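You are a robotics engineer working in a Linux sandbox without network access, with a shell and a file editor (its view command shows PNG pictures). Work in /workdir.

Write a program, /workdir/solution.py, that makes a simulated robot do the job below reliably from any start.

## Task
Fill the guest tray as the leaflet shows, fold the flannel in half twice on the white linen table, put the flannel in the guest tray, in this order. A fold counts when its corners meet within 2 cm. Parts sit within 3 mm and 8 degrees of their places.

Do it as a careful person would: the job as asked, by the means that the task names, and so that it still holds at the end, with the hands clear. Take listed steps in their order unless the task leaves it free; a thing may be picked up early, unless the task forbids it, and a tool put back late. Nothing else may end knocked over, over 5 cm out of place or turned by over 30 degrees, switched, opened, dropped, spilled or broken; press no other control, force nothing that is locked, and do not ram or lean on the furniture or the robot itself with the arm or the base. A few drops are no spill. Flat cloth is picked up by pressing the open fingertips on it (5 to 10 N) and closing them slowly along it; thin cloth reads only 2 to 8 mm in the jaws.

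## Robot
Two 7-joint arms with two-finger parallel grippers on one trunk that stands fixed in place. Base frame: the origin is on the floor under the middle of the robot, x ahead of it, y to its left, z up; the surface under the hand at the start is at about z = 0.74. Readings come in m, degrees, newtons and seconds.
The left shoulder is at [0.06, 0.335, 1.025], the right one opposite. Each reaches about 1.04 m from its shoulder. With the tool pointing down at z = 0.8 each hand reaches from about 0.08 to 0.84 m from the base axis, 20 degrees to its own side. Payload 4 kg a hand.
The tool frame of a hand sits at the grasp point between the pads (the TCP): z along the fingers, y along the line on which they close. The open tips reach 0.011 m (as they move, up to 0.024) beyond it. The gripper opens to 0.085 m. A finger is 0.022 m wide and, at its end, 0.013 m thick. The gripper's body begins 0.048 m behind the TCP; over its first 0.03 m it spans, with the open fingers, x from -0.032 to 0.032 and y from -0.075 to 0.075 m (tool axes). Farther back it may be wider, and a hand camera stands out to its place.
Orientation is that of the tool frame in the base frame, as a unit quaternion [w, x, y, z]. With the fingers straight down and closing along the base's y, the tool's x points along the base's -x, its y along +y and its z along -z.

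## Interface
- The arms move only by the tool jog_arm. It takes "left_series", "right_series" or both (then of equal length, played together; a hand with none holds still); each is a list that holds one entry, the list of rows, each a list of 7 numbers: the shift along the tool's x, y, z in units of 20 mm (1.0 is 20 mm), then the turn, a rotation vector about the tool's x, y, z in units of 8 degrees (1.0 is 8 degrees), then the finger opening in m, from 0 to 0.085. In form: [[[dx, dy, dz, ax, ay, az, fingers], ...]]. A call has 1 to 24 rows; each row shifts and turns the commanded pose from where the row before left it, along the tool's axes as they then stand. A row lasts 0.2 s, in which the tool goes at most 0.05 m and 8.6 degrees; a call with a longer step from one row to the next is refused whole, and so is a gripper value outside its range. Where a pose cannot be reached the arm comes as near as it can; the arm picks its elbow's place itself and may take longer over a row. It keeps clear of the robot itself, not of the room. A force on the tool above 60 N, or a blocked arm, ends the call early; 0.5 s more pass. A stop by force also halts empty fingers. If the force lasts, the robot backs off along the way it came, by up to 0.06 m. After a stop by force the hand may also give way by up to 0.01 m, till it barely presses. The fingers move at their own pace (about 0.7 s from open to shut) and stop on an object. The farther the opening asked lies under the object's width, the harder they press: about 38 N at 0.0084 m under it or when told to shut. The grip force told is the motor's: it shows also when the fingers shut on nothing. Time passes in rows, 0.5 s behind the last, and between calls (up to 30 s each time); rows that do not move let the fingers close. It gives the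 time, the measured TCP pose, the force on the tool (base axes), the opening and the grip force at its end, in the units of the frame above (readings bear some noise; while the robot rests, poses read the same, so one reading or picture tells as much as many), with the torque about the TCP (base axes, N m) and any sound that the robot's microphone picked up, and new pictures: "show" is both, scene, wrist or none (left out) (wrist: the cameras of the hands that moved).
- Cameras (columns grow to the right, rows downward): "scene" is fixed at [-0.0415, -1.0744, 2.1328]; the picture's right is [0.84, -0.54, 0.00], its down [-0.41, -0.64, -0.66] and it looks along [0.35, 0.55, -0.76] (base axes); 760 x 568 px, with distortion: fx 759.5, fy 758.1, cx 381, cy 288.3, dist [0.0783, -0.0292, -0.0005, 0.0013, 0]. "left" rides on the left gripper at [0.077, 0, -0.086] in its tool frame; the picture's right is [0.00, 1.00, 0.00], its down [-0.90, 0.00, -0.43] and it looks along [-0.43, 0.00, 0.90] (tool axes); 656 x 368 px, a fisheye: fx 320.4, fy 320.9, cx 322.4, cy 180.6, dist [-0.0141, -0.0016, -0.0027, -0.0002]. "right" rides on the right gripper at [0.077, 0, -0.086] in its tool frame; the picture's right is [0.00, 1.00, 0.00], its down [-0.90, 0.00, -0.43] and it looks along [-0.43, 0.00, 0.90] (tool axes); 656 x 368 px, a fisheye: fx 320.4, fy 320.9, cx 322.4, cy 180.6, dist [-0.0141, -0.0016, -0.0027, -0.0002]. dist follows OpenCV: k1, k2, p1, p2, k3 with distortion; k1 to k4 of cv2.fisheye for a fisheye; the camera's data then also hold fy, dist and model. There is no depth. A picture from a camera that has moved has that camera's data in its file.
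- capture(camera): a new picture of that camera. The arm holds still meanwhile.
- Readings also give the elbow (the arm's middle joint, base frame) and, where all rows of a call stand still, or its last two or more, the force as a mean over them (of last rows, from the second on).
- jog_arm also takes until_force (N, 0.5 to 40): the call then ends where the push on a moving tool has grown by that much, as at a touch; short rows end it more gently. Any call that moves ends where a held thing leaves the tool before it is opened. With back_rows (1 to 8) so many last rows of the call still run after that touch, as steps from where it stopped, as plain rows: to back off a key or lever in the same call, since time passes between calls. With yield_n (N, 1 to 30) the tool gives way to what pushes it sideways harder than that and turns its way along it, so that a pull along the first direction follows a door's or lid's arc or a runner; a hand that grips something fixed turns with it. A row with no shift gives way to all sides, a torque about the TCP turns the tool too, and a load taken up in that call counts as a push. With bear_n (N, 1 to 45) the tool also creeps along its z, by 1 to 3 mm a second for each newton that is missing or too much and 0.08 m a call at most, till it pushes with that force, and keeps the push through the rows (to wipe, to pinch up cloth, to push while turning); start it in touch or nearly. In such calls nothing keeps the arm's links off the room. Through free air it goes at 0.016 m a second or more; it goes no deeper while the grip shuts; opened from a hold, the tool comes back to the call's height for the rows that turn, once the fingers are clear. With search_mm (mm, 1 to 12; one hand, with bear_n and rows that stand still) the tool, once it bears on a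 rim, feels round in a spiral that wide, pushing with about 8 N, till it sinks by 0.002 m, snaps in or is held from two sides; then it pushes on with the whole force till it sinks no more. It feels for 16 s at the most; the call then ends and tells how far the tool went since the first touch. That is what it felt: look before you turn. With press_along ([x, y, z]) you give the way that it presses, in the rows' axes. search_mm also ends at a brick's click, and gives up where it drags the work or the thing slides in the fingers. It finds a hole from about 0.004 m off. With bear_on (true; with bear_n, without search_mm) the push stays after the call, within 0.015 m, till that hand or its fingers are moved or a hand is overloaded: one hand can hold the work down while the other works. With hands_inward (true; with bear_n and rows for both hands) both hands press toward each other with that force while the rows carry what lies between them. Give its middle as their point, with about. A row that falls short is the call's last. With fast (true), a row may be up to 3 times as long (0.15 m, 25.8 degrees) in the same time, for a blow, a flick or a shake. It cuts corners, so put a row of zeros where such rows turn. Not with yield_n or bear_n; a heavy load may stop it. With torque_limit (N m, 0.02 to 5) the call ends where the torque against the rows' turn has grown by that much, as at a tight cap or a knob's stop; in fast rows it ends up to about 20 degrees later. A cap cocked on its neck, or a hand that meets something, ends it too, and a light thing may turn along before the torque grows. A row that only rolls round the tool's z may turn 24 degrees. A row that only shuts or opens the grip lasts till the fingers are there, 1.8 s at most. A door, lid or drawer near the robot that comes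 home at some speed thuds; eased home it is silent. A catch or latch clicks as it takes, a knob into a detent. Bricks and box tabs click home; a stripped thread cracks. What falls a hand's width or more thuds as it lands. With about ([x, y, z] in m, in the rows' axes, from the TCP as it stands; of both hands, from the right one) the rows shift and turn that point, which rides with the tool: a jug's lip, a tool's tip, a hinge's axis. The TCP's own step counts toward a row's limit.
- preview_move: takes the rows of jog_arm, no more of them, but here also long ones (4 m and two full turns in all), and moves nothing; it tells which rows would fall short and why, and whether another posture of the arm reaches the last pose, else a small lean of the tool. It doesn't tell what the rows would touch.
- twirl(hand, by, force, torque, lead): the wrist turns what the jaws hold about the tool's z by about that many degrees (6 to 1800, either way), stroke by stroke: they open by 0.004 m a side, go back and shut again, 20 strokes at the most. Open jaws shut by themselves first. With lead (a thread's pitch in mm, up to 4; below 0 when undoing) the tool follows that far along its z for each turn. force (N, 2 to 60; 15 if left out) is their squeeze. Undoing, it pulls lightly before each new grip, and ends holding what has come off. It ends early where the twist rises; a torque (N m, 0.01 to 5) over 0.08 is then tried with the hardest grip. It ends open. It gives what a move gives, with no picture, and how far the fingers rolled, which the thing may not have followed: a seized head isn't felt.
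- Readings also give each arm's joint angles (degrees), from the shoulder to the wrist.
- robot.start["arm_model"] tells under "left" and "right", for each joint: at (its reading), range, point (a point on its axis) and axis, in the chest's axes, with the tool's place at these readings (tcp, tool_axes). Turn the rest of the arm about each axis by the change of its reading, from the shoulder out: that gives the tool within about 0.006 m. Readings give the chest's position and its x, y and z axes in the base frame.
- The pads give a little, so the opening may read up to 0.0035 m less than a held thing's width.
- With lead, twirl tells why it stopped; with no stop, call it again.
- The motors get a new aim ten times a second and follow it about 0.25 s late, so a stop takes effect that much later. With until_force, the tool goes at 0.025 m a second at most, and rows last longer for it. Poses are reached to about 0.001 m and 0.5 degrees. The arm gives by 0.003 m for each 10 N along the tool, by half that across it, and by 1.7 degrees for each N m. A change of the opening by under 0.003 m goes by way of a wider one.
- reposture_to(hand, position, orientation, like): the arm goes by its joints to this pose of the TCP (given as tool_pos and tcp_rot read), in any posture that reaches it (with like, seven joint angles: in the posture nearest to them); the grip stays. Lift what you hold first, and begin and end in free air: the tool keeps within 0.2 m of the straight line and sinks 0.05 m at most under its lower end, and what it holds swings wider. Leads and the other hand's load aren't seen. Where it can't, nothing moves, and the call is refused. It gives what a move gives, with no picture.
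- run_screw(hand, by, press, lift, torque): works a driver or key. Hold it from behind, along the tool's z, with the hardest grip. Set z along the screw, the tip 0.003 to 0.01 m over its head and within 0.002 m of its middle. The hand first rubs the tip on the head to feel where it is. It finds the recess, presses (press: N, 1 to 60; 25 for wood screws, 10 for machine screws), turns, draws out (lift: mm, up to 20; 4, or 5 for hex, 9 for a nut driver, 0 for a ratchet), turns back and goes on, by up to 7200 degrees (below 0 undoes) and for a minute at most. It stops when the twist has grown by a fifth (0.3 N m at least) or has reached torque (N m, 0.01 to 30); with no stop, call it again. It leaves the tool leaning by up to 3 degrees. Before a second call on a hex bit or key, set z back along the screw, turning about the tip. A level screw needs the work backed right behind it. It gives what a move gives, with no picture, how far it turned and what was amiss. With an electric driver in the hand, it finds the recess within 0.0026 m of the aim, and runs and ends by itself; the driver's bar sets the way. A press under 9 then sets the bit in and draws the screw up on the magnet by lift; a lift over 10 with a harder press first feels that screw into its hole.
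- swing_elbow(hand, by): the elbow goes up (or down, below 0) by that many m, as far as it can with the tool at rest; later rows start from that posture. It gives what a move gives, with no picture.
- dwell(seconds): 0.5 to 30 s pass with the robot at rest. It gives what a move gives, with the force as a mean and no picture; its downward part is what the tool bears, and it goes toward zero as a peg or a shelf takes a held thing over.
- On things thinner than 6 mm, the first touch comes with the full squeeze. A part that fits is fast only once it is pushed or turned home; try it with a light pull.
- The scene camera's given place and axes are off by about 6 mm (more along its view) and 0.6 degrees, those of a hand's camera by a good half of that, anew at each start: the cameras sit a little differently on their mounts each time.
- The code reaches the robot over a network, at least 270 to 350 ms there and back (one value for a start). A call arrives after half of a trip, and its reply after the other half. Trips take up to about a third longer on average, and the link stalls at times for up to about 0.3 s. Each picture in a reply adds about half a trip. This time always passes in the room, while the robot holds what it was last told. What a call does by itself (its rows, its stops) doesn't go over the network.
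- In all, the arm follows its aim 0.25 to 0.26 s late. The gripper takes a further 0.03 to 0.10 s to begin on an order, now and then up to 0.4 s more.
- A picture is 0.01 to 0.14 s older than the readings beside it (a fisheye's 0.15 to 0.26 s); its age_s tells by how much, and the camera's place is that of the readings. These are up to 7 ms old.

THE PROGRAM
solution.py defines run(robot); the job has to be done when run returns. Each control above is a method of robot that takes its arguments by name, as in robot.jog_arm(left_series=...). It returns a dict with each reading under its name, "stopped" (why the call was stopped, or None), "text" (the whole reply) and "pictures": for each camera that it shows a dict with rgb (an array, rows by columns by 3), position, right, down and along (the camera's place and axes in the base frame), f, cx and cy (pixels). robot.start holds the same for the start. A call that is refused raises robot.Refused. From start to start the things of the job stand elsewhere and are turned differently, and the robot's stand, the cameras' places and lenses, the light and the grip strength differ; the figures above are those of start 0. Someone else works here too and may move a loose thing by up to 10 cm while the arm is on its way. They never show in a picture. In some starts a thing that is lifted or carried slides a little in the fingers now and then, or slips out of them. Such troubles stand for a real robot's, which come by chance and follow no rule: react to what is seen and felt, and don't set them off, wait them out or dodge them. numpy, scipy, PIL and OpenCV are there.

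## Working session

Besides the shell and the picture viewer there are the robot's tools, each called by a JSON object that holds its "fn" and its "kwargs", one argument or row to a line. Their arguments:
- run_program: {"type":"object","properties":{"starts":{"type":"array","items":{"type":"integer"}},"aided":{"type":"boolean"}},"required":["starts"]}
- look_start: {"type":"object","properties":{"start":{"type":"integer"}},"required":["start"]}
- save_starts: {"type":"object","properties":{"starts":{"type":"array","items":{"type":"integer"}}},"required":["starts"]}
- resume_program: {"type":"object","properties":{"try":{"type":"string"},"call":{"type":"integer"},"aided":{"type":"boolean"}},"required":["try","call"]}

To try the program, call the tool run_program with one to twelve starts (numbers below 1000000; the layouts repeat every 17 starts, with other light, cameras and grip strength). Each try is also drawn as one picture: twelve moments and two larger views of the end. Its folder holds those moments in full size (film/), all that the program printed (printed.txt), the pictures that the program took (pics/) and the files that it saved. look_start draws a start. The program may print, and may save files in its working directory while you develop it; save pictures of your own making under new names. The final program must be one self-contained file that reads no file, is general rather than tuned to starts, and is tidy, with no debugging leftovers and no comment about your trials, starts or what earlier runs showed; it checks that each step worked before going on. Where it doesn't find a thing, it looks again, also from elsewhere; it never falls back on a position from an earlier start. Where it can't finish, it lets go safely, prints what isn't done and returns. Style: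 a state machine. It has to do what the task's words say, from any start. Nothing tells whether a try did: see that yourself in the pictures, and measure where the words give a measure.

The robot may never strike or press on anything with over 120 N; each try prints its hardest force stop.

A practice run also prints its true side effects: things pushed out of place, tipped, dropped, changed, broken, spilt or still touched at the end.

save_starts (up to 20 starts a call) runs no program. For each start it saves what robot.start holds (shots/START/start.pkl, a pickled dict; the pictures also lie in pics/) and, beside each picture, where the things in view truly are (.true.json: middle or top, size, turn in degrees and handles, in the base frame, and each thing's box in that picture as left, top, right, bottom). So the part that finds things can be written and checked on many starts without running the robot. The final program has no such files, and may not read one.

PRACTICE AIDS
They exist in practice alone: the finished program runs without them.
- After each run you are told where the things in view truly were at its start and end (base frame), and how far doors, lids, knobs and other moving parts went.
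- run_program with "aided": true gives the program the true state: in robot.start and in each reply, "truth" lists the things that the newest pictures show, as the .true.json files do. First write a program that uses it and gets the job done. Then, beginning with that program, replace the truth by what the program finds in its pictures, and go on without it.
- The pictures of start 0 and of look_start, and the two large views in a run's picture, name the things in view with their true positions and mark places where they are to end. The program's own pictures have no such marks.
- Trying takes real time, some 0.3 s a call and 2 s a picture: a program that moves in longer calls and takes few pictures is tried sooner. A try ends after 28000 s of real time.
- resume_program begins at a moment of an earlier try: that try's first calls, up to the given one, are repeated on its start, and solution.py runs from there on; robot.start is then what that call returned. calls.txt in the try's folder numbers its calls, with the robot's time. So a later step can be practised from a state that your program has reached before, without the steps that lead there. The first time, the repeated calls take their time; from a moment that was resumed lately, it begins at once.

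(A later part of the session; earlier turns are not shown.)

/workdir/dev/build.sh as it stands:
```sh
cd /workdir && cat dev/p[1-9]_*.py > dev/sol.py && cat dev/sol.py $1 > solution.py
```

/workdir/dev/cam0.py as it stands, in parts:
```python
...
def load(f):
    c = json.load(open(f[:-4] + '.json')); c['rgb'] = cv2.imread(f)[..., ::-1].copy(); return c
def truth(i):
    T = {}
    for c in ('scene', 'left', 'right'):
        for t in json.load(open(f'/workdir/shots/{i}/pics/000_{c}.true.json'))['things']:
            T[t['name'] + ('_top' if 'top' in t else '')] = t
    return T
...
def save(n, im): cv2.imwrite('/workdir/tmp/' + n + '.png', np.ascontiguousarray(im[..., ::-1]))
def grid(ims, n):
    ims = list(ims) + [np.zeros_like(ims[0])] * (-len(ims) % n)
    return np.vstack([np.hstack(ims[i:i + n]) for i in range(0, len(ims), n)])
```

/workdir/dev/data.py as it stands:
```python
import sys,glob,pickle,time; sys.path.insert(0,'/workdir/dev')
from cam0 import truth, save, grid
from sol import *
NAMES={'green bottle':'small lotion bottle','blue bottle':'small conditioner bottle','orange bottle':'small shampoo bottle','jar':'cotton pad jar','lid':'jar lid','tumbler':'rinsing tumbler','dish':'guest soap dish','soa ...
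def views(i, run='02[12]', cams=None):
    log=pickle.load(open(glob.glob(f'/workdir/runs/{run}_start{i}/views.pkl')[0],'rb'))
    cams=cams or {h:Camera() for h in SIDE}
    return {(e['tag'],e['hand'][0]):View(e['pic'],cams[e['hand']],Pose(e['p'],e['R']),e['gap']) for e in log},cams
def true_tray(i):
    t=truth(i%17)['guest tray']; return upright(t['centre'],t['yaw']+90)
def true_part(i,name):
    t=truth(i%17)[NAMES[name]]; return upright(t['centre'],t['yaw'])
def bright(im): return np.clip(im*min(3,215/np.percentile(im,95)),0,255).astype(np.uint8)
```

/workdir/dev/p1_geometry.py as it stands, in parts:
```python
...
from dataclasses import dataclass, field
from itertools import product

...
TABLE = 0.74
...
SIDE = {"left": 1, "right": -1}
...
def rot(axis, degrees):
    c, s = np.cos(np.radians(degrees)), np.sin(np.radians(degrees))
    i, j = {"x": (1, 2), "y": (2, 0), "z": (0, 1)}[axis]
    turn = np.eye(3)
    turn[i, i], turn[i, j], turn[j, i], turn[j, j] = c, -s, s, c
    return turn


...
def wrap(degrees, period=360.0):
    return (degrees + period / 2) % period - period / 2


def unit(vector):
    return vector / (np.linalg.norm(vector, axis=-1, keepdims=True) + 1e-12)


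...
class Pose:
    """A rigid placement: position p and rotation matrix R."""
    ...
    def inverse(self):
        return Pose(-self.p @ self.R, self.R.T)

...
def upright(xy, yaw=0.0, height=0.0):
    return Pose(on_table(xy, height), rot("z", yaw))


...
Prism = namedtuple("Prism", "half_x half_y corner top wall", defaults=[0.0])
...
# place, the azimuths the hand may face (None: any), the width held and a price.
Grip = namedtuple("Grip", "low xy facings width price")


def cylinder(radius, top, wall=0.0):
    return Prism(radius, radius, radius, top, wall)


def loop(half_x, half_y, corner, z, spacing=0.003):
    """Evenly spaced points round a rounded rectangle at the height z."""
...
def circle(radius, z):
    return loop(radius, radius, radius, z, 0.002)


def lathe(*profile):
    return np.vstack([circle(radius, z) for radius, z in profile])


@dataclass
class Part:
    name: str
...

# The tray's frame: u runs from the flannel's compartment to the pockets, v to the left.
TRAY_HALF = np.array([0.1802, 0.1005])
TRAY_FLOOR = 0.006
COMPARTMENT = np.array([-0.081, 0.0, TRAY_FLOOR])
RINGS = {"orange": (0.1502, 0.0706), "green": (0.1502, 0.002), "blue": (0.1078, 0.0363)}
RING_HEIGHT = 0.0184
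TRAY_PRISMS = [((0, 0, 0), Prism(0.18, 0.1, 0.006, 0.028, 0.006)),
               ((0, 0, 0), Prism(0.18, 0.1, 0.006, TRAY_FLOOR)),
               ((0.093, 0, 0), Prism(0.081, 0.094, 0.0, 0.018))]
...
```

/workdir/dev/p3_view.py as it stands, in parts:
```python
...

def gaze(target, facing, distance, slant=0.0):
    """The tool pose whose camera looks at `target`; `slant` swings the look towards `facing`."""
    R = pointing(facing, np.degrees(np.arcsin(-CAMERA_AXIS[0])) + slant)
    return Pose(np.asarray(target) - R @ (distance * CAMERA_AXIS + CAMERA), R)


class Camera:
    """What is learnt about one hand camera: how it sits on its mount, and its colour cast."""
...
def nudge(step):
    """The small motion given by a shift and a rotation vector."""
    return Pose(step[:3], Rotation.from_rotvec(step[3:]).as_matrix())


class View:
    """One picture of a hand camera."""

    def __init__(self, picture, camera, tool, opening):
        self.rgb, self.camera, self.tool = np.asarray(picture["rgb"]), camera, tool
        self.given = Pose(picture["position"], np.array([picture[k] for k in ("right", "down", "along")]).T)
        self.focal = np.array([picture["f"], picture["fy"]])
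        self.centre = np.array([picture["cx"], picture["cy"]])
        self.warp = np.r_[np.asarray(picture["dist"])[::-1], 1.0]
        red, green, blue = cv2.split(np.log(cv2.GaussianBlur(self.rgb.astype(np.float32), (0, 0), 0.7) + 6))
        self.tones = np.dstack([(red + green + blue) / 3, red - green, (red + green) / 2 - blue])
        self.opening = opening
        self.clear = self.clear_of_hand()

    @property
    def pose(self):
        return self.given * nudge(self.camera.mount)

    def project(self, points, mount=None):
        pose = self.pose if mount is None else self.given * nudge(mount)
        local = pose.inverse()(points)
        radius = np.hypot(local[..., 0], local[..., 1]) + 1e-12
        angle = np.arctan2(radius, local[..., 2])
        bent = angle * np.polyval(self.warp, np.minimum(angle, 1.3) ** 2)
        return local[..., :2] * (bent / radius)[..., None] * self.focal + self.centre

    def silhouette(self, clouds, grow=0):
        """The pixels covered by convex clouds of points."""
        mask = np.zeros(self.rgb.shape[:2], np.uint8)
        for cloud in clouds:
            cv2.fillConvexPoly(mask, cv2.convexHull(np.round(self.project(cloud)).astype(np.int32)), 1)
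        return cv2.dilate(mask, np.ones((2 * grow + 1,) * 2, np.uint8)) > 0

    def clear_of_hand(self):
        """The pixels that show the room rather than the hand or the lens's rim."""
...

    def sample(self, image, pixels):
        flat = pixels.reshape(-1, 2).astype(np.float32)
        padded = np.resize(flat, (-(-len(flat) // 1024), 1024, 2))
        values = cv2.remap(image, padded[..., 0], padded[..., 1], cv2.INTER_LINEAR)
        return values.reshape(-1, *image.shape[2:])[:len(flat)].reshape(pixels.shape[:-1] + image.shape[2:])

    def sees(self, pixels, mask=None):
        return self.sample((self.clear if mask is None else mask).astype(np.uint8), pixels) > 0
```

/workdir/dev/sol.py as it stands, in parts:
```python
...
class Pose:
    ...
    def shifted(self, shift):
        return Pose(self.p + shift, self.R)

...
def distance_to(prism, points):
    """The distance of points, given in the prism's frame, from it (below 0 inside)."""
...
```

View /workdir/tmp/a.png

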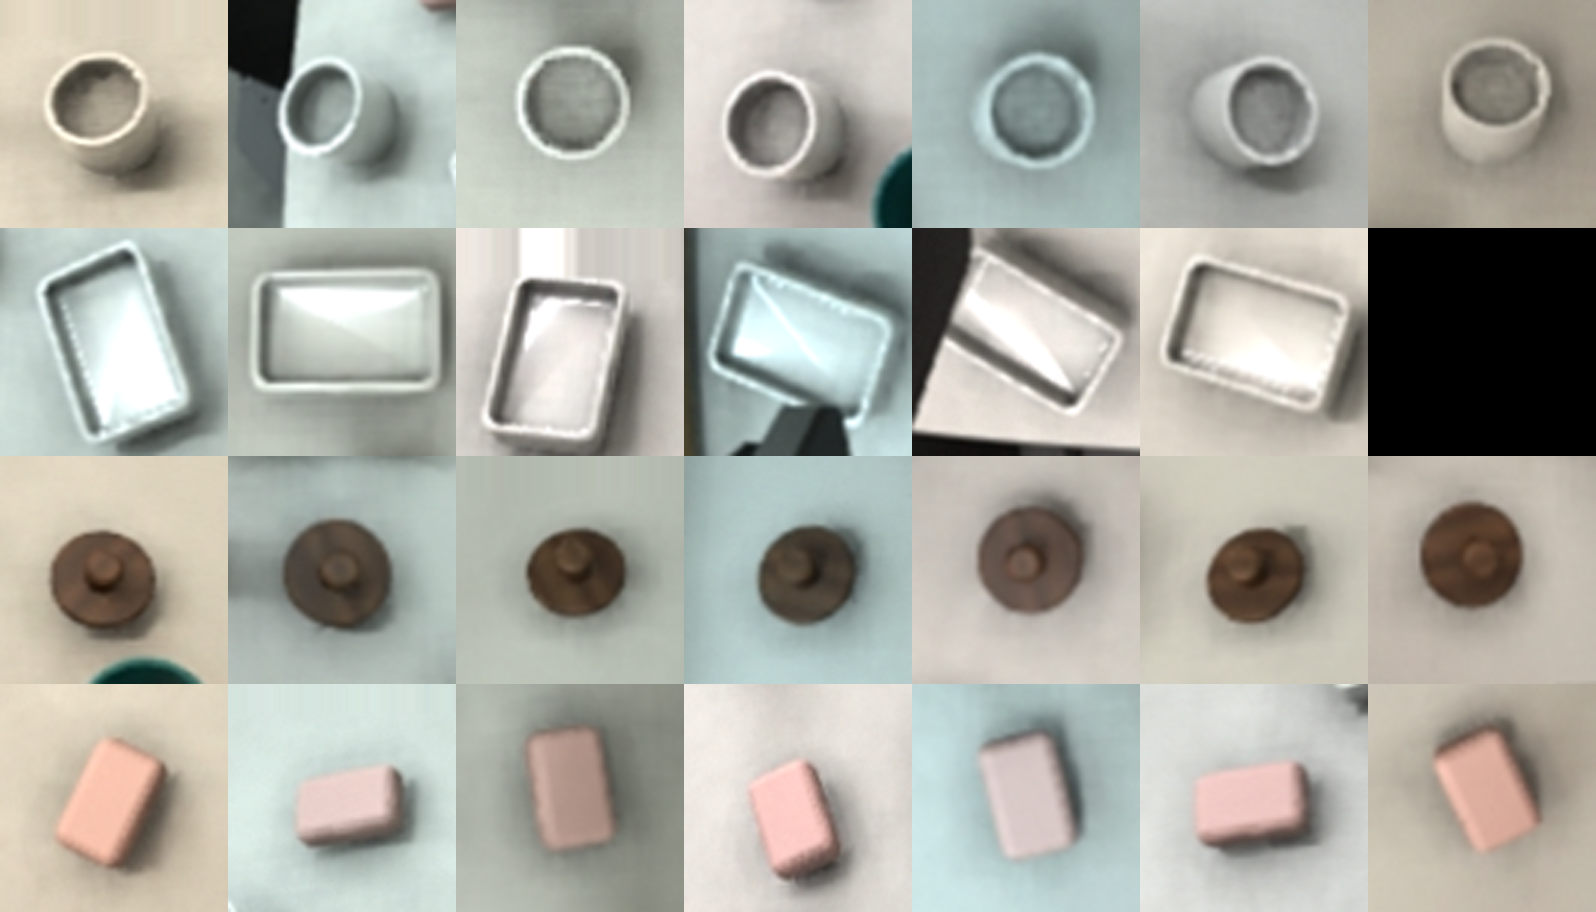

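```bash
cd /workdir; python - <<'EOF'
s=open('dev/p1_geometry.py').read()
a=s.index('@dataclass\nclass Part:'); b=s.index("# The tray's frame:")
s=s[:a]+'''def round_rim(outer, inner, z, contrast):
    return [Edge(circle(outer, z), False, contrast), Edge(circle(inner, z), False, -contrast)]


@dataclass
class Part:
    name: str
    seat: tuple               # (u, v, z) of its foot in the tray's frame
    depth: float              # how far its foot sinks under the mouth of its seat
    bodies: list              # convex point clouds that make it up, from the bottom up
    prisms: list              # what the hand has to keep clear of
    grips: list
    colour: str = ""          # empty for white parts, which show by their rims
    edges: list = None
    oblong: bool = False
    drop: float = 0.0         # it is let go this far over its seat
    pose: Pose = field(default=None, repr=False)

    def __post_init__(self):
        self.edges = self.edges or [Edge(cloud, True, None) for cloud in self.bodies]

    @property
    def height(self):
        return max(prism.top for prism in self.prisms)


def bottle(colour):
    return Part(f"{colour} bottle", (*RINGS[colour], TRAY_FLOOR), 0.012,
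                [lathe((0.013, 0.0), (0.014, 0.002), (0.014, 0.059), (0.0125, 0.064), (0.009, 0.067)),
                 lathe((0.0095, 0.067), (0.0095, 0.079))],
                [cylinder(0.014, 0.065), cylinder(0.0095, 0.08)],
                [Grip(0.030, (0, 0), None, 0.028, 0.0), Grip(0.039, (0, 0), None, 0.028, 0.3)], colour)


def leaflet_steps():
    """The parts in the order of the leaflet's steps; within a step the order is free."""
    jar = Part("jar", (0.1324, -0.0607, TRAY_FLOOR), 0.012,
               [lathe((0.023, 0.0), (0.024, 0.002), (0.024, 0.0455))], [cylinder(0.024, 0.046)],
               [Grip(0.017, (0, 0), None, 0.048, 0.0), Grip(0.026, (0, 0), None, 0.048, 0.3)],
               edges=round_rim(0.024, 0.0208, 0.0455, BRIGHTER))
    lid = Part("lid", (0.1324, -0.0607, 0.045), 0.007,
               [lathe((0.02, 0.0), (0.025, 0.007), (0.025, 0.014)), lathe((0.0085, 0.015), (0.0085, 0.029))],
               [cylinder(0.025, 0.015), cylinder(0.0085, 0.03)], [Grip(0.017, (0, 0), None, 0.017, 0.0)], "brown")
    tumbler = Part("tumbler", (0.0479, -0.0524, TRAY_FLOOR), 0.012,
                   [lathe((0.0255, 0.0), (0.0265, 0.002), (0.0283, 0.084))], [cylinder(0.0285, 0.085)],
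                   [Grip(0.045, (0, 0), None, 0.056, 0.0), Grip(0.06, (0, 0), None, 0.056, 0.3)], "teal")
    dish = Part("dish", (0.048, 0.0404, TRAY_FLOOR), 0.012,
                [np.vstack([loop(0.043, 0.028, 0.009, z) for z in (0.002, 0.025)])],
                [Prism(0.043, 0.028, 0.009, 0.026, 0.004), Prism(0.043, 0.028, 0.009, 0.012)],
                [Grip(0.0145, (x, 0), (0, 180), 0.056, abs(x) * 30) for x in (0, -0.014, 0.014, -0.024, 0.024)]
                + [Grip(0.0145, (x, y), (0, 180), 0.004, 0.8 + abs(x) * 30)
                   for x in (0, -0.015, 0.015) for y in (-0.026, 0.026)]
                + [Grip(0.0145, (x, 0), (90, -90), 0.004, 1.2) for x in (-0.041, 0.041)],
                edges=[Edge(loop(0.043, 0.028, 0.009, 0.025), False, BRIGHTER),
                       Edge(loop(0.039, 0.024, 0.005, 0.025), False, -BRIGHTER)], oblong=True)
    soap = Part("soap", (0.048, 0.0404, 0.018), 0.014,
                [np.vstack([loop(0.028 - inset, 0.018 - inset, 0.007 - inset, z) for inset, z in
                            ((0.0045, 0.0), (0.0015, 0.002), (0, 0.006), (0, 0.016), (0.0015, 0.02), (0.0045, 0.022))])],
                [Prism(0.028, 0.018, 0.007, 0.022)],
                [Grip(0.009, (x, 0), (0, 180), 0.036, abs(x) * 40) for x in (0, -0.012, 0.012)]
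                + [Grip(0.009, (0, 0), (90, -90), 0.056, 0.2)], "pink", oblong=True, drop=0.0065)
    return [[bottle(colour) for colour in RINGS], [jar], [lid], [tumbler], [dish], [soap]]


'''+s[b:]
s=s.replace('''Grip = namedtuple("Grip", "low xy facings width price")
''','''Grip = namedtuple("Grip", "low xy facings width price")
# What shows in pictures: the outline of a solid cloud or else a closed line, and how the
# tones inside it differ from those outside (None: in any way).
Edge = namedtuple("Edge", "points solid contrast")
BRIGHTER = np.array([1.0, 0.0, 0.0])
''')
s=s.replace('''RING_HEIGHT = 0.0184
''','''TRAY_BODY = np.vstack([loop(*TRAY_HALF, 0.006, z) for z in (0.002, 0.0262)])
TRAY_EDGES = ([Edge(TRAY_BODY, True, np.array([-0.3, 1.0, 2.0]))]
              + [edge._replace(points=edge.points + [*RINGS[colour], 0])
                 for colour, contrast in (("green", (0, -3.0, 0)), ("blue", (0, -1.0, -1.5)))
                 for edge in round_rim(0.0195, 0.0161, 0.0184, np.array(contrast))])
''')
open('dev/p1_geometry.py','w').write(s)

s=open('dev/p3_view.py').read()
a=s.index('        red, green, blue = cv2.split'); b=s.index('    @property\n    def pose')
s=s[:a]+'''        self.opening = opening
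        self.clear = self.clear_of_hand()
        self.tones = self.balanced()

'''+s[b:]
s=s.replace('''    def sample(self, image, pixels):''','''    def balanced(self):
        """Brightness, red against green and yellow against blue, with the table's white as (1, 0, 0)."""
        smooth = cv2.GaussianBlur(self.rgb.astype(np.float32), (0, 0), 0.7)
        if self.camera.white is None:
            pixels = self.project(Sheet((0.45, -0.5), (0.78, 0.6), 0.01).points(0.0))
            colours = self.sample(smooth, pixels[self.sees(pixels)])
            white = np.median(colours[colours[:, 2] >= np.percentile(colours[:, 2], 70)], axis=0)
            self.camera.white = white / white.mean()
        red, green, blue = cv2.split(smooth / self.camera.white)
        level = max(10.0, np.percentile(np.maximum(red, green)[self.clear], 75))
        return np.dstack([(red + green + blue) / 3, red - green, (red + green) / 2 - blue]) / np.float32(level)

    @cached_property
    def colours(self):
        """Hue, saturation and brightness of each pixel."""
        light, reddish, yellowish = cv2.split(cv2.GaussianBlur(self.tones, (0, 0), 1.0))
        return np.degrees(np.arctan2(yellowish, reddish)), np.hypot(reddish, yellowish) / (light + 0.04), light

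    def coloured(self, name):
        """The pixels that have the named colour."""
        hue, saturation, light = self.colours
        middle, spread, least, brightest = COLOURS[name]
        return (np.abs(wrap(hue - middle)) < spread) & (saturation > least) & (light < brightest)

    def sample(self, image, pixels):''')
s=s.replace('''def gaze(target''','''# Hue, its spread, the least saturation and the greatest brightness.
COLOURS = {"wood": (63, 8, 0.3, 2.0), "yellow": (77, 6, 0.42, 2.0), "orange": (55, 12, 0.42, 2.0),
           "brown": (46, 13, 0.16, 0.55), "pink": (26, 16, 0.12, 2.0), "green": (156, 22, 0.14, 2.0),
           "teal": (-151, 14, 0.3, 2.0), "blue": (-115, 16, 0.2, 2.0)}


def gaze(target''')
s=s.replace('''class View:''','''class Sheet:
    """A raster on the table: rows run along x, columns along y."""

    def __init__(self, low, high, cell):
        self.low, self.cell = np.array(low[:2]), cell
        self.xy = np.stack(np.meshgrid(*(np.arange(a, b, cell) for a, b in zip(low[:2], high[:2])), indexing="ij"), -1)

    def points(self, height):
        return np.dstack([self.xy, np.full(self.xy.shape[:2], TABLE + height)])

    def lay(self, views, image_of, height):
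        """The views' images as they fall on the plane at `height`, averaged, and where any is seen."""
        total, count = np.zeros((2, *self.xy.shape[:2]), np.float32)
        for view in views:
            pixels = view.project(self.points(height))
            seen = view.sees(pixels)
            total += seen * view.sample(image_of(view).astype(np.float32), pixels)
            count += seen
        return total / np.maximum(count, 1), count > 0

    def stencil(self, prism, yaw, reach):
        """The distance from the prism's side for the cells around a middle one."""
        ticks = np.arange(-int(reach / self.cell), int(reach / self.cell) + 1) * self.cell
        cells = np.stack(np.meshgrid(ticks, ticks, [-1.0], indexing="ij"), -1)[:, :, 0]
        return distance_to(prism._replace(wall=0.0), cells @ rot("z", yaw))


class View:''')
open('dev/p3_view.py','w').write(s)
s=open('dev/p1_geometry.py').read()
s=s.replace("from itertools import product","from functools import cached_property\nfrom itertools import product")
open('dev/p1_geometry.py','w').write(s)
EOF
cat > dev/p4_fit.py <<'EOF'


# ---------------------------------------------------------------------------
# Fitting shapes to pictures
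# ---------------------------------------------------------------------------

TONE_WEIGHTS = np.array([0.5, 3.0, 2.0])
FAINTEST_EDGE = 0.025
# How far a shape is expected to be off: shift along and turn about its x, y and z (radians).
SLIDING = np.array([0.02, 0.02, 0, 0, 0, 0])
TURNING = np.array([0.02, 0.02, 0, 0, 0, 0.3])
MOUNT_PLAY = np.array([0.005, 0.005, 0.005, 0.01, 0.01, 0.01])

# `share` of the `count` points of the shape's edges that are in view lie on edges of the pictures.
Match = namedtuple("Match", "pose share count")


def contour(view, edge, pose):
    """Points along an edge as the view sees it, and the same a little farther along."""
    line = edge.points
    if edge.solid:
        rays = unit(view.pose.inverse()(pose(line)))
        ahead = unit(rays.mean(0))
        across = unit(np.cross(ahead, (0.1, 1.0, 0.0)))
        flat = rays @ np.array([across, np.cross(ahead, across)]).T / np.maximum(rays @ ahead, 0.02)[:, None]
        line = line[cv2.convexHull(flat.astype(np.float32), returnPoints=False)[:, 0]]
    line = np.vstack([line, line[:1]])
    along = np.r_[0, np.cumsum(np.linalg.norm(np.diff(view.project(pose(line)), axis=0), axis=1))]
    at = np.linspace(0, along[-1], max(12, int(along[-1] / 3)), endpoint=False)
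    return [np.array([np.interp((at + ahead) % along[-1], along, c) for c in line.T]).T for ahead in (0, -2, 2)]


def edge_points(view, edges, pose, hidden, reach):
    """Looks for a shape's edges within `reach` pixels of where they should be.

    Gives the shape's points that are in view, their normals in the picture, the places
    found for them, and whether an edge was found there.
    """
    found = []
    for index, edge in enumerate(edges):
        points, before, after = contour(view, edge, pose)
        pixels = view.project(pose(points))
        normals = unit(view.project(pose(after)) - view.project(pose(before)))[:, ::-1] * [1, -1]
        normals *= np.sign(np.sum(normals * (pixels - pixels.mean(0))))
        free = view.clear & ~view.silhouette([pose(e.points) for e in edges[index + 1:] if e.solid], 2) & ~hidden
        keep = view.sees(pixels + 2 * normals, free) & view.sees(pixels - 2 * normals, free)
        if not keep.any():
            continue
        points, pixels, normals = points[keep], pixels[keep], normals[keep]
        steps = np.arange(-reach - 1.5, reach + 1.6, 0.5)
        probes = pixels[:, None] + steps[:, None] * normals[:, None]
        profile = view.sample(view.tones, probes)
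        slope = profile[:, :-4] - profile[:, 4:]
        strength = np.linalg.norm(slope * TONE_WEIGHTS, axis=-1) if edge.contrast is None else slope @ edge.contrast
        strength, steps = strength * view.sees(probes, free)[:, 2:-2], steps[2:-2]
        best = 1 + np.argmax((strength * np.exp(-0.5 * (steps / reach) ** 2))[:, 1:-1], axis=1)
        low, peak, high = (strength[np.arange(len(best)), best + k] for k in (-1, 0, 1))
        offset = steps[best] + 0.5 * np.clip(0.5 * (high - low) / np.maximum(2 * peak - low - high, 1e-6), -1, 1)
        found.append((points, normals, pixels + offset[:, None] * normals,
                      (peak > FAINTEST_EDGE) & (peak > 0.97 * np.maximum(low, high))))
    return [np.concatenate(column) for column in zip(*found)]


def fit(views, edges, pose, play, reaches=(10, 6, 4, 2.5, 2), others=(), frame=None, calibrate=False):
    """Moves a shape till its edges lie on those in the pictures.

    `play` counts along the axes of `frame`, else the shape's own.  `others` are clouds
    that may hide it.  With `calibrate` the cameras' mounts are fitted as well.
    """
    frame = frame or pose
    inner = frame.inverse() * pose
    cameras = list({view.camera: None for view in views}) if calibrate else []
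    scale = np.concatenate([play] + [MOUNT_PLAY] * len(cameras))
    free = np.flatnonzero(scale)
    state = np.concatenate([np.zeros(6)] + [camera.mount for camera in cameras])
    hidden = [view.silhouette(others, 3) for view in views]

    def misses(state):
        moved = frame * nudge(state[:6]) * inner
        mounts = dict(zip(cameras, state[6:].reshape(-1, 6)))
        return np.concatenate([np.sum((view.project(moved(points), mounts.get(view.camera)) - aims) * normals, axis=1)
                               for view, (points, normals, aims, _) in sightings])

    for reach in reaches:
        sightings = [(view, edge_points(view, edges, pose, mask, reach)) for view, mask in zip(views, hidden)]
        sightings = [(view, found) for view, found in sightings if found]
        if not sightings:
            return Match(pose, 0.0, 0)
        valid = np.concatenate([found[3] for _, found in sightings])
        miss = misses(state)
        slopes = np.array([misses(state + 1e-3 * scale * (np.arange(len(state)) == i)) - miss for i in free]).T * 1e3
        step = np.zeros(len(free))
        for _ in range(4):
            weights = valid / (1 + ((miss + slopes @ step) / max(0.5, reach / 4)) ** 2)
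            step = -np.linalg.solve(slopes.T * weights @ slopes + np.eye(len(free)),
                                    slopes.T * weights @ miss + state[free] / scale[free])
        state[free] += step * scale[free]
        pose = frame * nudge(state[:6]) * inner
        for camera, mount in zip(cameras, state[6:].reshape(-1, 6)):
            camera.mount = mount.copy()
    return Match(pose, float(np.mean(valid & (np.abs(misses(state)) < 1.3))), len(valid))


# ---------------------------------------------------------------------------
# Finding the table's edge, the tray and the parts
# ---------------------------------------------------------------------------

WORKSPACE = ((0.28, -0.78), (1.06, 0.8))


def peaks(sheet, evidence, kernels, count):
    """The poses at which a kernel (given for each yaw) fits the evidence best, with their scores."""
    scores = np.array([cv2.filter2D(evidence, -1, kernel.astype(np.float32), borderType=cv2.BORDER_CONSTANT)
                       for kernel in kernels.values()])
    best, found = scores.max(0), []
    for _ in range(count):
        cell = np.unravel_index(np.argmax(best), best.shape)
        found.append((upright(sheet.xy[cell], list(kernels)[np.argmax(scores[:, cell[0], cell[1]])]), best[cell]))
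        best = np.where(np.linalg.norm(sheet.xy - sheet.xy[cell], axis=-1) < 0.03, -np.inf, best)
    return found


def balance(positive, negative):
    return positive / positive.sum() - negative / negative.sum()


def spot_tray(views):
    """Where the tray seems to be, both ways round."""
    sheet = Sheet(*WORKSPACE, 0.005)
    wood, _ = sheet.lay(views, lambda view: view.coloured("wood"), 0.02)
    stencils = {yaw: sheet.stencil(TRAY_PRISMS[0][1], yaw, 0.23) for yaw in range(-90, 90, 3)}
    (pose, score), = peaks(sheet, wood, {yaw: balance((d < 0) & (d > -0.04), (d > 0) & (d < 0.02))
                                         for yaw, d in stencils.items()}, 1)
    return [pose, pose * Pose(R=rot("z", 180))] if score > 0.35 else []


def spot_part(views, part, region):
    """Places at which the part may stand."""
    prism = part.prisms[0]
    yaws = range(-90, 90, 10) if part.oblong else [0]
    places = []
    for view in views:
        sheet = Sheet(*region, 0.002)
        stencils = {yaw: sheet.stencil(prism, yaw, 0.06) for yaw in yaws}
        if part.colour:
            evidence, _ = sheet.lay([view], lambda view: view.coloured(part.colour), prism.top / 2)
            kernels = {yaw: balance(d < 0, (d > 0.004) & (d < 0.02)) for yaw, d in stencils.items()}
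        else:
            evidence, _ = sheet.lay([view], bright_lines, prism.top)
            kernels = {yaw: balance(np.abs(d + 0.002) < 0.002, np.abs(np.abs(d + 0.002) - 0.008) < 0.003)
                       for yaw, d in stencils.items()}
        places += [(score, pose) for pose, score in peaks(sheet, evidence, kernels, 2) if score > 0.12]
    distinct = []
    for _, pose in sorted(places, key=lambda place: -place[0]):
        if all(np.linalg.norm(pose.p - other.p) > 0.008 for other in distinct):
            distinct.append(pose)
    return distinct[:5]


def bright_lines(view):
    """How clearly each pixel lies on a thin white line."""
    light = view.tones[..., 0]
    lines = cv2.morphologyEx(light, cv2.MORPH_TOPHAT, cv2.getStructuringElement(cv2.MORPH_ELLIPSE, (11, 11)))
    return np.clip(lines / (0.12 * light + 0.01), 0, 1) * (view.colours[1] < 0.12) * (light > 0.55)


def colour_share(views, part, pose, others):
    """How much of the part's place in the pictures has its colour."""
    good = total = 0
    for view in views:
        place = (view.silhouette([pose(part.bodies[0])]) & view.clear
                 & ~view.silhouette([pose(cloud) for cloud in part.bodies[1:]] + list(others)))
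        fitting = view.coloured(part.colour) if part.colour else (view.colours[1] < 0.15) & (view.colours[2] > 0.3)
        good, total = good + np.sum(place & fitting), total + np.sum(place)
    return good / max(total, 1)


def confirm(views, part, pose, others=(), reaches=(10, 6, 4, 2.5, 2)):
    """Fits the part near `pose`; None if it isn't there."""
    match = fit(views, part.edges, pose, TURNING if part.oblong else SLIDING, reaches, others)
    convincing = match.count >= 20 and match.share > 0.55 and colour_share(views, part, match.pose, others) > 0.3
    return match if convincing else None


def find_part(views, part, region, others=()):
    matches = [confirm(views, part, pose, others) for pose in spot_part(views, part, region)]
    return max(filter(None, matches), key=lambda match: match.share, default=None)


def find_table_edge(views):
    """The x of the table's near edge."""
    sheet = Sheet((0.26, -0.5), (0.52, 0.6), 0.001)
    places = []
    for view in views:
        light, seen = sheet.lay([view], lambda view: view.tones[..., 0], 0.0)
        rise = (light[4:] - light[:-4]) * cv2.erode(seen.astype(np.uint8), np.ones((9, 9), np.uint8))[2:-2]
        places += list(sheet.xy[2 + np.argmax(rise, axis=0), 0, 0][rise.max(0) > 0.15])
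    return float(np.median(places)) if len(places) > 100 else None
EOF
sh dev/build.sh; cat > tmp/t3.py <<'EOF'
import sys; sys.path.insert(0,'dev')
from data import *
np.set_printoptions(precision=1,suppress=True,linewidth=200)
import pickle; out={}
for i in range(17):
    t0=time.time()
    log=pickle.load(open(glob.glob(f'/workdir/runs/02[12]_start{i}/views.pkl')[0],'rb'))[2:]
    cams={h:Camera() for h in SIDE}
    V={(e['tag'],e['hand'][0]):View(e['pic'],cams[e['hand']],Pose(e['p'],e['R']),e['gap']) for e in log}
    sv=[v for k,v in V.items() if k[0][0]=='s']
    ms=[fit([v for v in sv if v.camera is cams['right']],TRAY_EDGES,p,TURNING,(14,8,4)) for p in spot_tray(sv)]
    m=max(ms,key=lambda m:m.share); sh=[round(m.share,2) for m in ms]
    m=fit(list(V.values()),TRAY_EDGES,m.pose,TURNING,(20,14,8,5,3,2,2),calibrate=True)
    T=true_tray(i); xe=truth(i)['white linen table_top']['top'][0]-.35
    print(i,sh,'%.2f'%m.share,m.count,(m.pose.p-T.p)[:2]*1e3,'%.1f'%wrap(m.pose.yaw-T.yaw),cams['left'].mount*1e3,cams['right'].mount*1e3,'edge %.1f'%((find_table_edge(sv)-xe)*1e3),'%.1fs'%(time.time()-t0))
    out[i]=(m.pose,cams)
pickle.dump({i:(p.p,p.R,{h:(c.mount,c.white) for h,c in cs.items()}) for i,(p,cs) in out.items()},open('tmp/calib.pkl','wb'))
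EOF
python tmp/t3.py
```

```text
0 [0.77, 0.55] 0.90 2663 [ 2.3 -0.1] -0.7 [ 2.5 -0.5 -3.8 -1.5 -0.6 11.6] [ 1.5  0.3 -2.2  0.3 -3.6  5. ] edge -7.0 2.3s
1 [0.82, 0.66] 0.92 2578 [-0.4 -2.3] -0.6 [ 2.9 -2.4 -5.  -6.7 -7.1  2.1] [  0.8  -3.3  -4.9 -14.1   6.1   7. ] edge -10.0 1.8s
2 [0.49, 0.73] 0.90 2442 [-0.5  1.6] 0.3 [ 4.8 -1.3 -1.7 -7.3 -1.2  3.5] [ 1.1 -1.   2.  -3.2  1.2 -1.4] edge -10.0 1.9s
3 [0.74, 0.54] 0.85 2605 [ 1.4 -1.1] -0.3 [ 0.7 -3.  -2.6  2.8 -0.8  1.9] [ 1.4 -0.2 -4.9 -3.2  1.8 -0.1] edge -8.0 1.8s
4 [0.56, 0.42] 0.86 2450 [2.5 0.2] -0.2 [ 0.6  5.3 -4.5 -5.3  6.6 -3.8] [-1.7  1.  -5.4 -6.  -1.6  2.4] edge -7.0 1.9s
5 [0.42, 0.56] 0.89 2514 [-2.1  1.2] 0.4 [ 5.4 -5.9 -3.9 -7.3 -4.1 -9.3] [-2.9  0.6 -5.2 -9.3  3.6 -3.2] edge -11.0 2.0s
6 [0.35, 0.5] 0.90 2463 [-1.9  0.2] 0.4 [ 0.4 -2.9 -2.9  1.6 -2.6 -5.6] [-0.3  0.3  4.8  0.3  3.2 -3. ] edge -12.0 1.8s
7 [0.65, 0.46] 0.90 2598 [-0.9 -2.3] 0.3 [-1.2 -0.9  1.8  1.3 -7.1 -1.8] [ 4.5 -4.9 -5.2 -5.6  2.8  3.3] edge -10.0 1.9s
8 [0.58, 0.39] 0.83 2564 [-1.8  0.6] -0.0 [ 0.  -2.1  2.5 -5.8 -5.5  2.5] [ 0.1 -0.1 -6.   1.9 -2.6 -3.5] edge -11.0 1.8s
9 [0.88, 0.73] 0.86 2627 [-0.7  1.6] -0.4 [ 2.6 -0.3 -8.4 -1.2 -5.8  0.1] [ -3.5  -7.1   1.2 -14.4   5.9   1.1] edge -10.0 1.9s
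10 [0.9, 0.66] 0.90 2602 [-1.2  1.4] 0.2 [-1.9 -2.9 -6.1 -8.8  0.9 -4.1] [-3.8  0.9 -0.3 -0.4  2.8  0.3] edge -10.0 1.9s
11 [0.38, 0.54] 0.89 2485 [2.4 0.2] -0.2 [-0.9  0.2 -1.7 -6.6 -1.2 -1.9] [ 2.  -0.  -5.9  3.3 -2.5  0.2] edge -7.0 1.9s
12 [0.55, 0.38] 0.90 2636 [ 1.3 -1.5] 0.7 [-2.4 -4.2 -2.2 -9.1  4.6 -7.6] [ 0.8 -0.1 -8.5 -5.7  1.2 -5.5] edge -8.0 2.2s
13 [0.86, 0.65] 0.86 2591 [-1.7 -1.3] 0.3 [ 0.7  0.   5.6 -2.6 -7.7 -0.6] [ 0.9  2.3  1.2  4.2  2.4 -0.8] edge -11.0 1.9s
14 [0.74, 0.52] 0.85 2636 [ 2.  -0.7] 0.3 [ -0.5   4.7 -10.    0.3  -1.   -1.5] [-4.1  1.2  1.7 -1.2  0.6 -3.7] edge -8.0 1.8s
15 [0.7, 0.52] 0.85 2495 [ 0.7 -2.5] 0.3 [ 2.9  0.8  1.7 -2.5 -0.8  7.8] [ -3.7  -5.3  -2.5 -12.4  -0.6   4.3] edge -9.0 1.7s
16 [0.87, 0.72] 0.91 2655 [1.3 1.4] -0.6 [-0.6  7.2  1.3 -2.9  0.9 -0.8] [-4.  -0.7 -3.9  1.3  6.7 -0.9] edge -8.0 1.7s
```

```bash
cd /workdir; cat > tmp/t4.py <<'EOF'
import sys; sys.path.insert(0,'dev')
from data import *
np.set_printoptions(precision=1,suppress=True,linewidth=200)
C=pickle.load(open('tmp/calib.pkl','rb'))
R=[]
for i in range(17):
    p,Rr,cs=C[i]; cams={h:Camera() for h in SIDE}
    for h in cams: cams[h].mount,cams[h].white=cs[h]
    V,_=views(i,cams=cams); vs=list(V.values())
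    m=fit(vs,TRAY_EDGES,Pose(p,Rr),np.array([.02,.02,.01,.01,.01,.1]),(4,3,2,2),calibrate=True)
    T=true_tray(i); d=T.inverse()*m.pose
    # residual by edge kind & view
    res=[]
    for k in (('s1','r'),('tray0','r'),('tray1','r')):
        row=[]
        for e in TRAY_EDGES:
            f=edge_points(V[k],[e],m.pose,np.zeros((368,656),bool),2)
            row.append(np.median(np.sum((f[2]-V[k].project(m.pose(f[0])))*f[1],1)[f[3]]) if f else np.nan)
        res.append(row)
    R.append(res)
    print(i,'%.2f'%m.share,(m.pose.p-T.p)*1e3,Rotation.from_matrix(m.pose.R@T.R.T).as_rotvec()*1e3,cams['left'].mount*1e3,cams['right'].mount*1e3)
np.set_printoptions(precision=2); print(np.nanmedian(R,0))
EOF
python tmp/t4.py
```

```text
0 0.87 [ 2.4 -0.5  3.7] [ 8.7  6.5 -8.7] [ 1.8 -3.4 -7.  -9.7  2.7  8.1] [ 2.4  0.7 -5.6  1.7 -5.9  2. ]
1 0.86 [-0.2 -2.3  2.5] [-6.9  3.1 -5.7] [ 1.5 -2.1 -7.1 -5.8 -2.9 -2.4] [  0.4  -2.9  -6.7 -12.2   5.9   4.6]
2 0.89 [-0.4  1.8  0.4] [-2.7 -0.9  4.8] [ 4.6 -0.1 -2.  -3.7 -0.8  2.9] [ 1.2 -1.2  2.  -3.5  0.8 -0.8]
3 0.83 [ 1.4 -1.2  2.4] [ 6.6  2.2 -5.1] [ 0.4 -3.5 -4.6  1.3  0.2  2.1] [ 2.1 -0.2 -6.9 -2.9 -0.6  1.1]
4 0.83 [2.6 0.2 1.3] [-1.8  1.8 -3.5] [ 0.   4.5 -5.6 -6.5  8.5 -3.6] [-1.4  0.9 -6.6 -6.2 -2.5  2.9]
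5 0.88 [-2.   1.1  2. ] [-3.6  1.6  3.4] [ 5.4 -4.2 -5.8 -1.7 -4.1 -5.5] [ -2.7   0.   -6.9 -11.1   2.9  -0.4]
6 0.89 [-1.8  0.1  1.7] [-1.5  1.6  7. ] [ 0.8 -2.4 -4.6  3.4 -3.6 -4.9] [-0.2  0.2  3.2 -0.3  2.6 -2.2]
7 0.86 [-0.9 -2.4  0.3] [-4.1  1.5  9.6] [-2.4 -0.8  1.9  1.7 -3.2 -5.3] [ 4.5 -4.2 -5.2 -3.2  2.6 -0.7]
8 0.84 [-2.   0.5  0.2] [5.5 3.8 1.1] [  0.   -3.5   2.3 -10.9  -5.4   0.1] [ 0.7 -0.2 -5.9  1.8 -4.5 -5.7]
9 0.89 [-0.7  1.6 -1. ] [-5.1  1.8 -4.5] [ 2.2 -0.4 -7.5 -1.8 -4.9 -2.6] [-3.3 -5.1  2.6 -7.9  5.1 -1.3]
10 0.88 [-1.1  1.2  1.7] [10.   2.   3.8] [-2.2 -2.2 -7.5 -6.2  1.9 -4.2] [-3.4  1.3 -2.   0.8  1.6  0.2]
11 0.85 [2.5 0.  1.2] [-3.2  0.4 -4.9] [-1.4  0.  -2.8 -6.8  0.7 -0.9] [ 2.5 -0.1 -7.   2.7 -3.6  0.8]
12 0.85 [ 1.5 -1.6  0.2] [7.9 2.7 9.3] [-2.3 -3.8 -2.1 -7.4  4.9 -4.2] [ 1.6  0.4 -8.1 -3.9 -1.3 -1. ]
13 0.86 [-1.6 -1.5  1.6] [4.  4.5 6.9] [ 0.2 -0.8  4.1 -5.4 -5.6 -3. ] [ 1.1  2.7 -0.4  5.2  1.8 -1.8]
14 0.85 [ 2.1 -0.7 -0. ] [-2.6  4.   5.7] [-0.9  4.3 -9.6 -0.6  0.7 -2. ] [-3.9  1.1  2.1 -1.6  0.  -2.8]
15 0.87 [ 0.8 -2.5  2.9] [-7.1  7.   6.9] [ 1.7  1.6 -0.8 -0.1  3.   5.3] [-3.6 -4.6 -3.8 -7.4 -1.1  2.6]
16 0.91 [1.4 1.4 0.2] [ 2.   0.7 -9.7] [-0.3  7.1  0.9 -2.9  0.1 -1.4] [-3.7  0.1 -4.   3.9  5.9 -1.5]
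[[-0.1   0.48 -0.68  0.43 -0.65]
 [-0.09  0.25 -0.08  0.25 -0.06]
 [-0.03  0.32 -0.11  0.28 -0.09]]
```

```bash
cd /workdir; cat > tmp/t5.py <<'EOF'
import sys; sys.path.insert(0,'dev')
from data import *
np.set_printoptions(precision=2,suppress=True,linewidth=200)
C=pickle.load(open('tmp/calib.pkl','rb'))
# global: su, sv (silhouette), top z, ring dz, green du dv, blue du dv, focal scale, k1
NG=10; H=np.zeros((NG,NG)); g=np.zeros(NG); keep=[]
for i in range(17):
    p,Rr,cs=C[i]; cams={h:Camera() for h in SIDE}
    for h in cams: cams[h].mount,cams[h].white=cs[h]
    V,_=views(i,cams=cams); vs=list(V.values())
    m=fit(vs,TRAY_EDGES,Pose(p,Rr),np.array([.02,.02,.01,0,0,.1]),(4,3,2,2),calibrate=True)
    S=[(v,k,edge_points(v,[e],m.pose,np.zeros((368,656),bool),2)) for v in vs for k,e in enumerate(TRAY_EDGES)]; S=[s for s in S if s[2]]
    m0={h:cams[h].mount.copy() for h in cams}
    def res(x):
        G=x[:NG]; P=m.pose*nudge(x[NG:NG+6]); out=[]
        for v,k,(pts,n,aim,ok) in S:
            q=pts.copy()
            if k==0: q[:,0]+=G[0]*q[:,0]/.18; q[:,1]+=G[1]*q[:,1]/.1; q[:,2]+=G[2]*q[:,2]/.0262
            else: q[:,2]+=G[3]; q[:,:2]+=G[4:6] if k<3 else G[6:8]
            h='left' if v.camera is cams['left'] else 'right'; o=NG+6+6*(h=='right')
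            uv=v.project(P(q),m0[h]+x[o:o+6]); d=uv-v.centre; uv=v.centre+d*(1+G[8]+G[9]*(d**2).sum(1,keepdims=True)/320**2)
            out.append(((uv-aim)*n).sum(1)[ok])
        return np.concatenate(out)
    x=np.zeros(NG+18); r=res(x); J=np.array([res(x+1e-5*np.eye(len(x))[j])-r for j in range(len(x))]).T/1e-5
    w=1/(1+(r/.5)**2); A=J.T*w@J; b=J.T*w@r
    pr=np.r_[np.zeros(NG),1/np.array([.02,.02,.003,.002,.002,.1])**2,np.tile(1/np.array([.003,.003,.004,.005,.005,.005])**2,2)]*4
    x0=np.r_[np.zeros(NG),0,0,m.pose.p[2]-TABLE,0,0,0,m0['left'],m0['right']]
    A+=np.diag(pr); b+=pr*x0
    Ai=np.linalg.inv(A[NG:,NG:]); H+=A[:NG,:NG]-A[:NG,NG:]@Ai@A[NG:,:NG]; g+=b[:NG]-A[:NG,NG:]@Ai@b[NG:]
    keep.append((Ai,A,b,x0))
for free in (list(range(8)),list(range(10))):
    G=np.zeros(NG); G[free]=-np.linalg.solve(H[np.ix_(free,free)]+np.eye(len(free))*1e4,g[free]); print('G',G*1e3,'sd',np.sqrt(np.diag(np.linalg.inv(H[np.ix_(free,free)]+np.eye(len(free))*1e4)))*1e3)
    X=np.array([x0[NG:]-Ai@(b[NG:]+A[NG:,:NG]@G) for Ai,A,b,x0 in keep])*1e3; print(X.mean(0)); print(X.std(0))
EOF
python tmp/t5.py
```

```text
G [-0.27 -0.42 -1.24 -1.53 -0.11 -0.04  0.06 -0.18  0.    0.  ] sd [0.04 0.02 0.19 0.18 0.04 0.03 0.04 0.03]
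[-0.09  0.03  1.73 -0.02  0.2  -0.15  0.43  0.1  -1.84 -1.63 -0.26 -0.65 -0.41 -0.16 -2.02 -0.91  0.78 -0.6 ]
[0.06 0.05 1.19 0.4  0.56 0.34 2.14 2.83 3.86 3.08 3.55 3.59 2.59 1.72 3.63 4.18 3.   1.77]
G [-0.35 -0.49 -0.94 -1.34 -0.14 -0.04  0.03 -0.2   0.26 -1.33] sd [0.04 0.03 0.2  0.18 0.04 0.03 0.04 0.03 0.41 0.43]
[-0.11  0.03  1.5   0.    0.26 -0.12  0.41  0.08 -1.69 -1.71 -0.22 -0.66 -0.48 -0.17 -1.83 -0.91  0.98 -0.64]
[0.06 0.06 1.22 0.36 0.54 0.33 2.13 2.82 3.84 3.09 3.52 3.57 2.6  1.73 3.65 4.16 3.09 1.8 ]
```

```bash
cd /workdir; sed -i 's/TRAY_HALF = np.array(\[0.1802, 0.1005\])/TRAY_HALF = np.array([0.18, 0.1])/; s/for z in (0.002, 0.0262)/for z in (0.002, 0.0267)/; s/0.0161, 0.0184,/0.0161, 0.0186,/; s/"green": (0.1502, 0.002), "blue": (0.1078, 0.0363)/"green": (0.1501, 0.002), "blue": (0.1079, 0.0362)/' dev/p1_geometry.py; sh dev/build.sh; python tmp/t3.py >/dev/null; cat >> dev/data.py <<'EOF'
def calibrated(i):
    p,R,cs=pickle.load(open('/workdir/tmp/calib.pkl','rb'))[i]; cams={h:Camera() for h in SIDE}
    for h in cams: cams[h].mount,cams[h].white=cs[h]
    return views(i,cams=cams)[0],cams,Pose(p,R)
EOF
cat > tmp/t6.py <<'EOF'
import sys; sys.path.insert(0,'dev')
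from data import *
for i in range(17):
    t0=time.time(); V,cams,tray=calibrated(i); off=tray.p-true_tray(i).p
    vs=[V[k] for k in (('s1','r'),('s2','r'),('s3','r'))]; out=[]
    xe=find_table_edge(vs)
    for p in [p for s in leaflet_steps() for p in s]:
        reg=((xe,-.76),(xe+.62,tray.p[1]+.05))
        ms=[confirm(vs,p,q,[tray(TRAY_BODY)]) for q in spot_part(vs,p,reg)]; ms=sorted(filter(None,ms),key=lambda m:-m.share)
        T=true_part(i,p.name)
        if not ms: out.append(p.name[:4]+' NONE'); continue
        m=ms[0]; e=(m.pose.p-T.p-off)*1e3
        false=[round(x.share,2) for x in ms if np.linalg.norm(x.pose.p-T.p)>.01]
        out.append('%s %.2f %.1f%s%s'%(p.name[:4],m.share,np.hypot(*e[:2]),' %.1f°'%wrap(m.pose.yaw-T.yaw,180) if p.oblong else '',' F%s'%false if false else ''))
    print(i,'%.1fs'%(time.time()-t0),' | '.join(out))
EOF
python tmp/t6.py
```

```text
0 5.3s oran NONE | gree 0.85 1.3 | blue 0.89 1.2 | jar 0.86 1.1 | lid 0.79 1.6 | tumb 0.86 0.2 | dish 0.92 1.9 0.1° | soap 0.91 2.1 0.4°
1 7.1s oran 0.88 0.6 | gree 0.95 0.7 | blue 0.86 0.5 | jar 0.91 1.0 | lid 0.86 0.4 | tumb 0.90 0.4 | dish 0.91 0.9 -0.6° | soap 0.80 0.6 0.7°
2 5.5s oran 0.88 1.1 | gree 0.86 0.3 | blue 0.86 0.7 | jar 0.88 0.8 | lid 0.85 0.2 | tumb 0.80 1.8 | dish 0.96 1.0 -0.4° | soap 0.86 0.5 0.3°
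3 4.5s oran 0.80 0.9 | gree 0.92 1.1 | blue 0.82 0.4 | jar 0.89 0.6 | lid 0.82 0.3 | tumb 0.78 1.2 | dish 0.88 1.3 -0.1° | soap 0.93 0.6 0.7°
4 4.2s oran NONE | gree 0.96 0.3 | blue 0.94 0.1 | jar 0.95 1.1 | lid 0.84 0.2 | tumb 0.91 1.2 | dish 0.97 1.1 0.2° | soap 0.94 0.8 0.2°
5 3.8s oran 0.82 0.8 | gree 0.63 1.0 | blue 0.70 0.5 | jar 0.91 0.3 | lid 0.79 0.4 | tumb 0.96 1.9 | dish 0.90 0.4 -0.1° | soap 0.92 0.6 1.0°
6 4.4s oran 0.71 0.4 | gree 0.87 0.3 | blue 0.87 1.3 | jar 0.92 1.0 | lid 0.77 1.3 | tumb 0.88 0.8 | dish 0.97 1.0 0.1° | soap 0.99 0.9 0.5°
7 4.9s oran 0.87 0.7 | gree 0.82 1.9 | blue 0.71 0.7 | jar 0.91 1.1 | lid 0.90 0.6 | tumb 0.81 0.6 | dish 0.94 1.2 0.1° | soap 0.84 0.5 1.3°
8 5.0s oran NONE | gree 0.93 0.6 | blue 0.90 0.8 | jar NONE | lid 0.69 3.0 | tumb 0.91 0.7 | dish 0.95 0.4 0.1° | soap 0.88 0.2 0.3°
9 6.2s oran 0.82 1.0 | gree 0.84 0.7 | blue 0.74 0.6 | jar 0.85 0.3 | lid 0.77 0.8 | tumb 0.84 0.9 | dish 0.88 1.4 0.1° | soap 0.81 0.6 -0.2°
10 5.7s oran 0.84 0.8 | gree 0.90 0.7 | blue 0.80 0.7 | jar 0.86 0.8 | lid 0.85 0.4 | tumb 0.93 1.6 | dish 0.94 0.7 0.2° | soap 0.74 0.8 0.6°
11 5.8s oran NONE | gree 0.84 0.5 | blue 0.80 0.9 | jar 0.83 0.4 | lid 0.87 1.1 | tumb 0.95 1.4 | dish 0.90 1.6 0.2° | soap 0.90 1.4 -0.2°
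12 6.0s oran 0.90 1.0 | gree 0.77 0.3 | blue 0.84 0.5 | jar 0.76 0.5 | lid 0.86 0.8 | tumb 0.87 1.2 | dish 0.86 1.7 -0.2° | soap 0.87 0.7 0.2°
13 5.2s oran NONE | gree 0.72 0.5 | blue 0.85 0.4 | jar 0.84 0.5 | lid 0.82 0.2 | tumb 0.85 0.7 | dish 0.93 0.6 -0.4° | soap 0.60 2.2 -6.0°
14 5.5s oran 0.84 1.0 | gree 0.96 1.4 | blue 0.82 0.6 | jar 0.90 0.7 | lid 0.93 1.2 | tumb 0.89 0.7 | dish 0.88 1.3 0.2° F[0.56] | soap 0.96 1.5 -0.9°
15 5.0s oran 0.97 1.3 | gree 0.93 0.5 | blue 0.85 0.9 | jar 0.87 1.1 | lid 0.77 0.6 | tumb 0.91 2.0 | dish 0.97 1.9 0.5° | soap 0.77 1.2 -0.4°
16 5.3s oran 0.90 1.0 | gree 0.88 0.8 | blue 0.92 0.4 | jar 0.86 0.4 | lid 0.89 1.5 | tumb 0.80 1.3 | dish 0.97 1.8 0.0° | soap 0.78 0.5 -0.9°
```

```bash
cd /workdir; cat >> dev/data.py <<'EOF'
def overlay(v,edges,pose,half=40,zoom=3,centre=None,reach=3,others=()):
    c=v.project(pose(edges[0].points.mean(0)) if centre is None else centre)
    im=cv2.resize(cv2.getRectSubPix(bright(v.rgb),(2*half,2*half),tuple(map(float,c))),None,fx=zoom,fy=zoom,interpolation=cv2.INTER_CUBIC)
    f=edge_points(v,edges,pose,v.silhouette(others,3),reach)
    if f:
        to=lambda q:tuple(np.round((q-c+half)*zoom-.5).astype(int).tolist())
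        for q,a,ok in zip(v.project(pose(f[0])),f[2],f[3]):
            cv2.circle(im,to(q),1,(255,0,0),-1)
            if ok: cv2.circle(im,to(a),0,(0,255,0),-1)
    return im
EOF
cat > tmp/t7.py <<'EOF'
import sys; sys.path.insert(0,'dev')
from data import *
ims=[]
for i,name in ((0,'orange bottle'),(4,'orange bottle'),(8,'orange bottle'),(11,'orange bottle'),(13,'orange bottle'),(13,'soap'),(8,'lid'),(5,'green bottle')):
    V,cams,tray=calibrated(i); off=tray.p-true_tray(i).p
    vs=[V[k] for k in (('s2','r'),('s3','r'))]
    p=[p for s in leaflet_steps() for p in s if p.name==name][0]; T=true_part(i,name).shifted(off)
    m=fit(vs,p.edges,T,SLIDING); print(i,m.share,m.count,colour_share(vs,p,m.pose,[]),[np.linalg.norm(q.p-T.p).round(3) for q in spot_part(vs,p,((.3,-.76),(1,0)))])
    ims+=[overlay(v,p.edges,T,32,4) for v in vs]
save('a',grid(ims,6))
EOF
python tmp/t7.py
```

```text
0 0.8863636363636364 44 0.373015873015873 [np.float64(0.114), np.float64(0.425), np.float64(0.234)]
4 0.8 45 0.37632978723404253 [np.float64(0.56), np.float64(0.337), np.float64(0.343), np.float64(0.271)]
8 0.8846153846153846 52 0.44936708860759494 [np.float64(0.486), np.float64(0.583), np.float64(0.672), np.float64(0.495)]
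11 0.0 0 0.0 [np.float64(0.527), np.float64(0.216)]
13 0.8611111111111112 36 0.5550755939524838 [np.float64(0.003), np.float64(0.135), np.float64(0.57)]
13 0.582089552238806 67 0.8757946210268949 [np.float64(0.001), np.float64(0.029)]
8 0.7313432835820896 67 0.8260869565217391 [np.float64(0.003), np.float64(0.509)]
5 0.6666666666666666 54 0.5493230174081238 [np.float64(0.001)]
```

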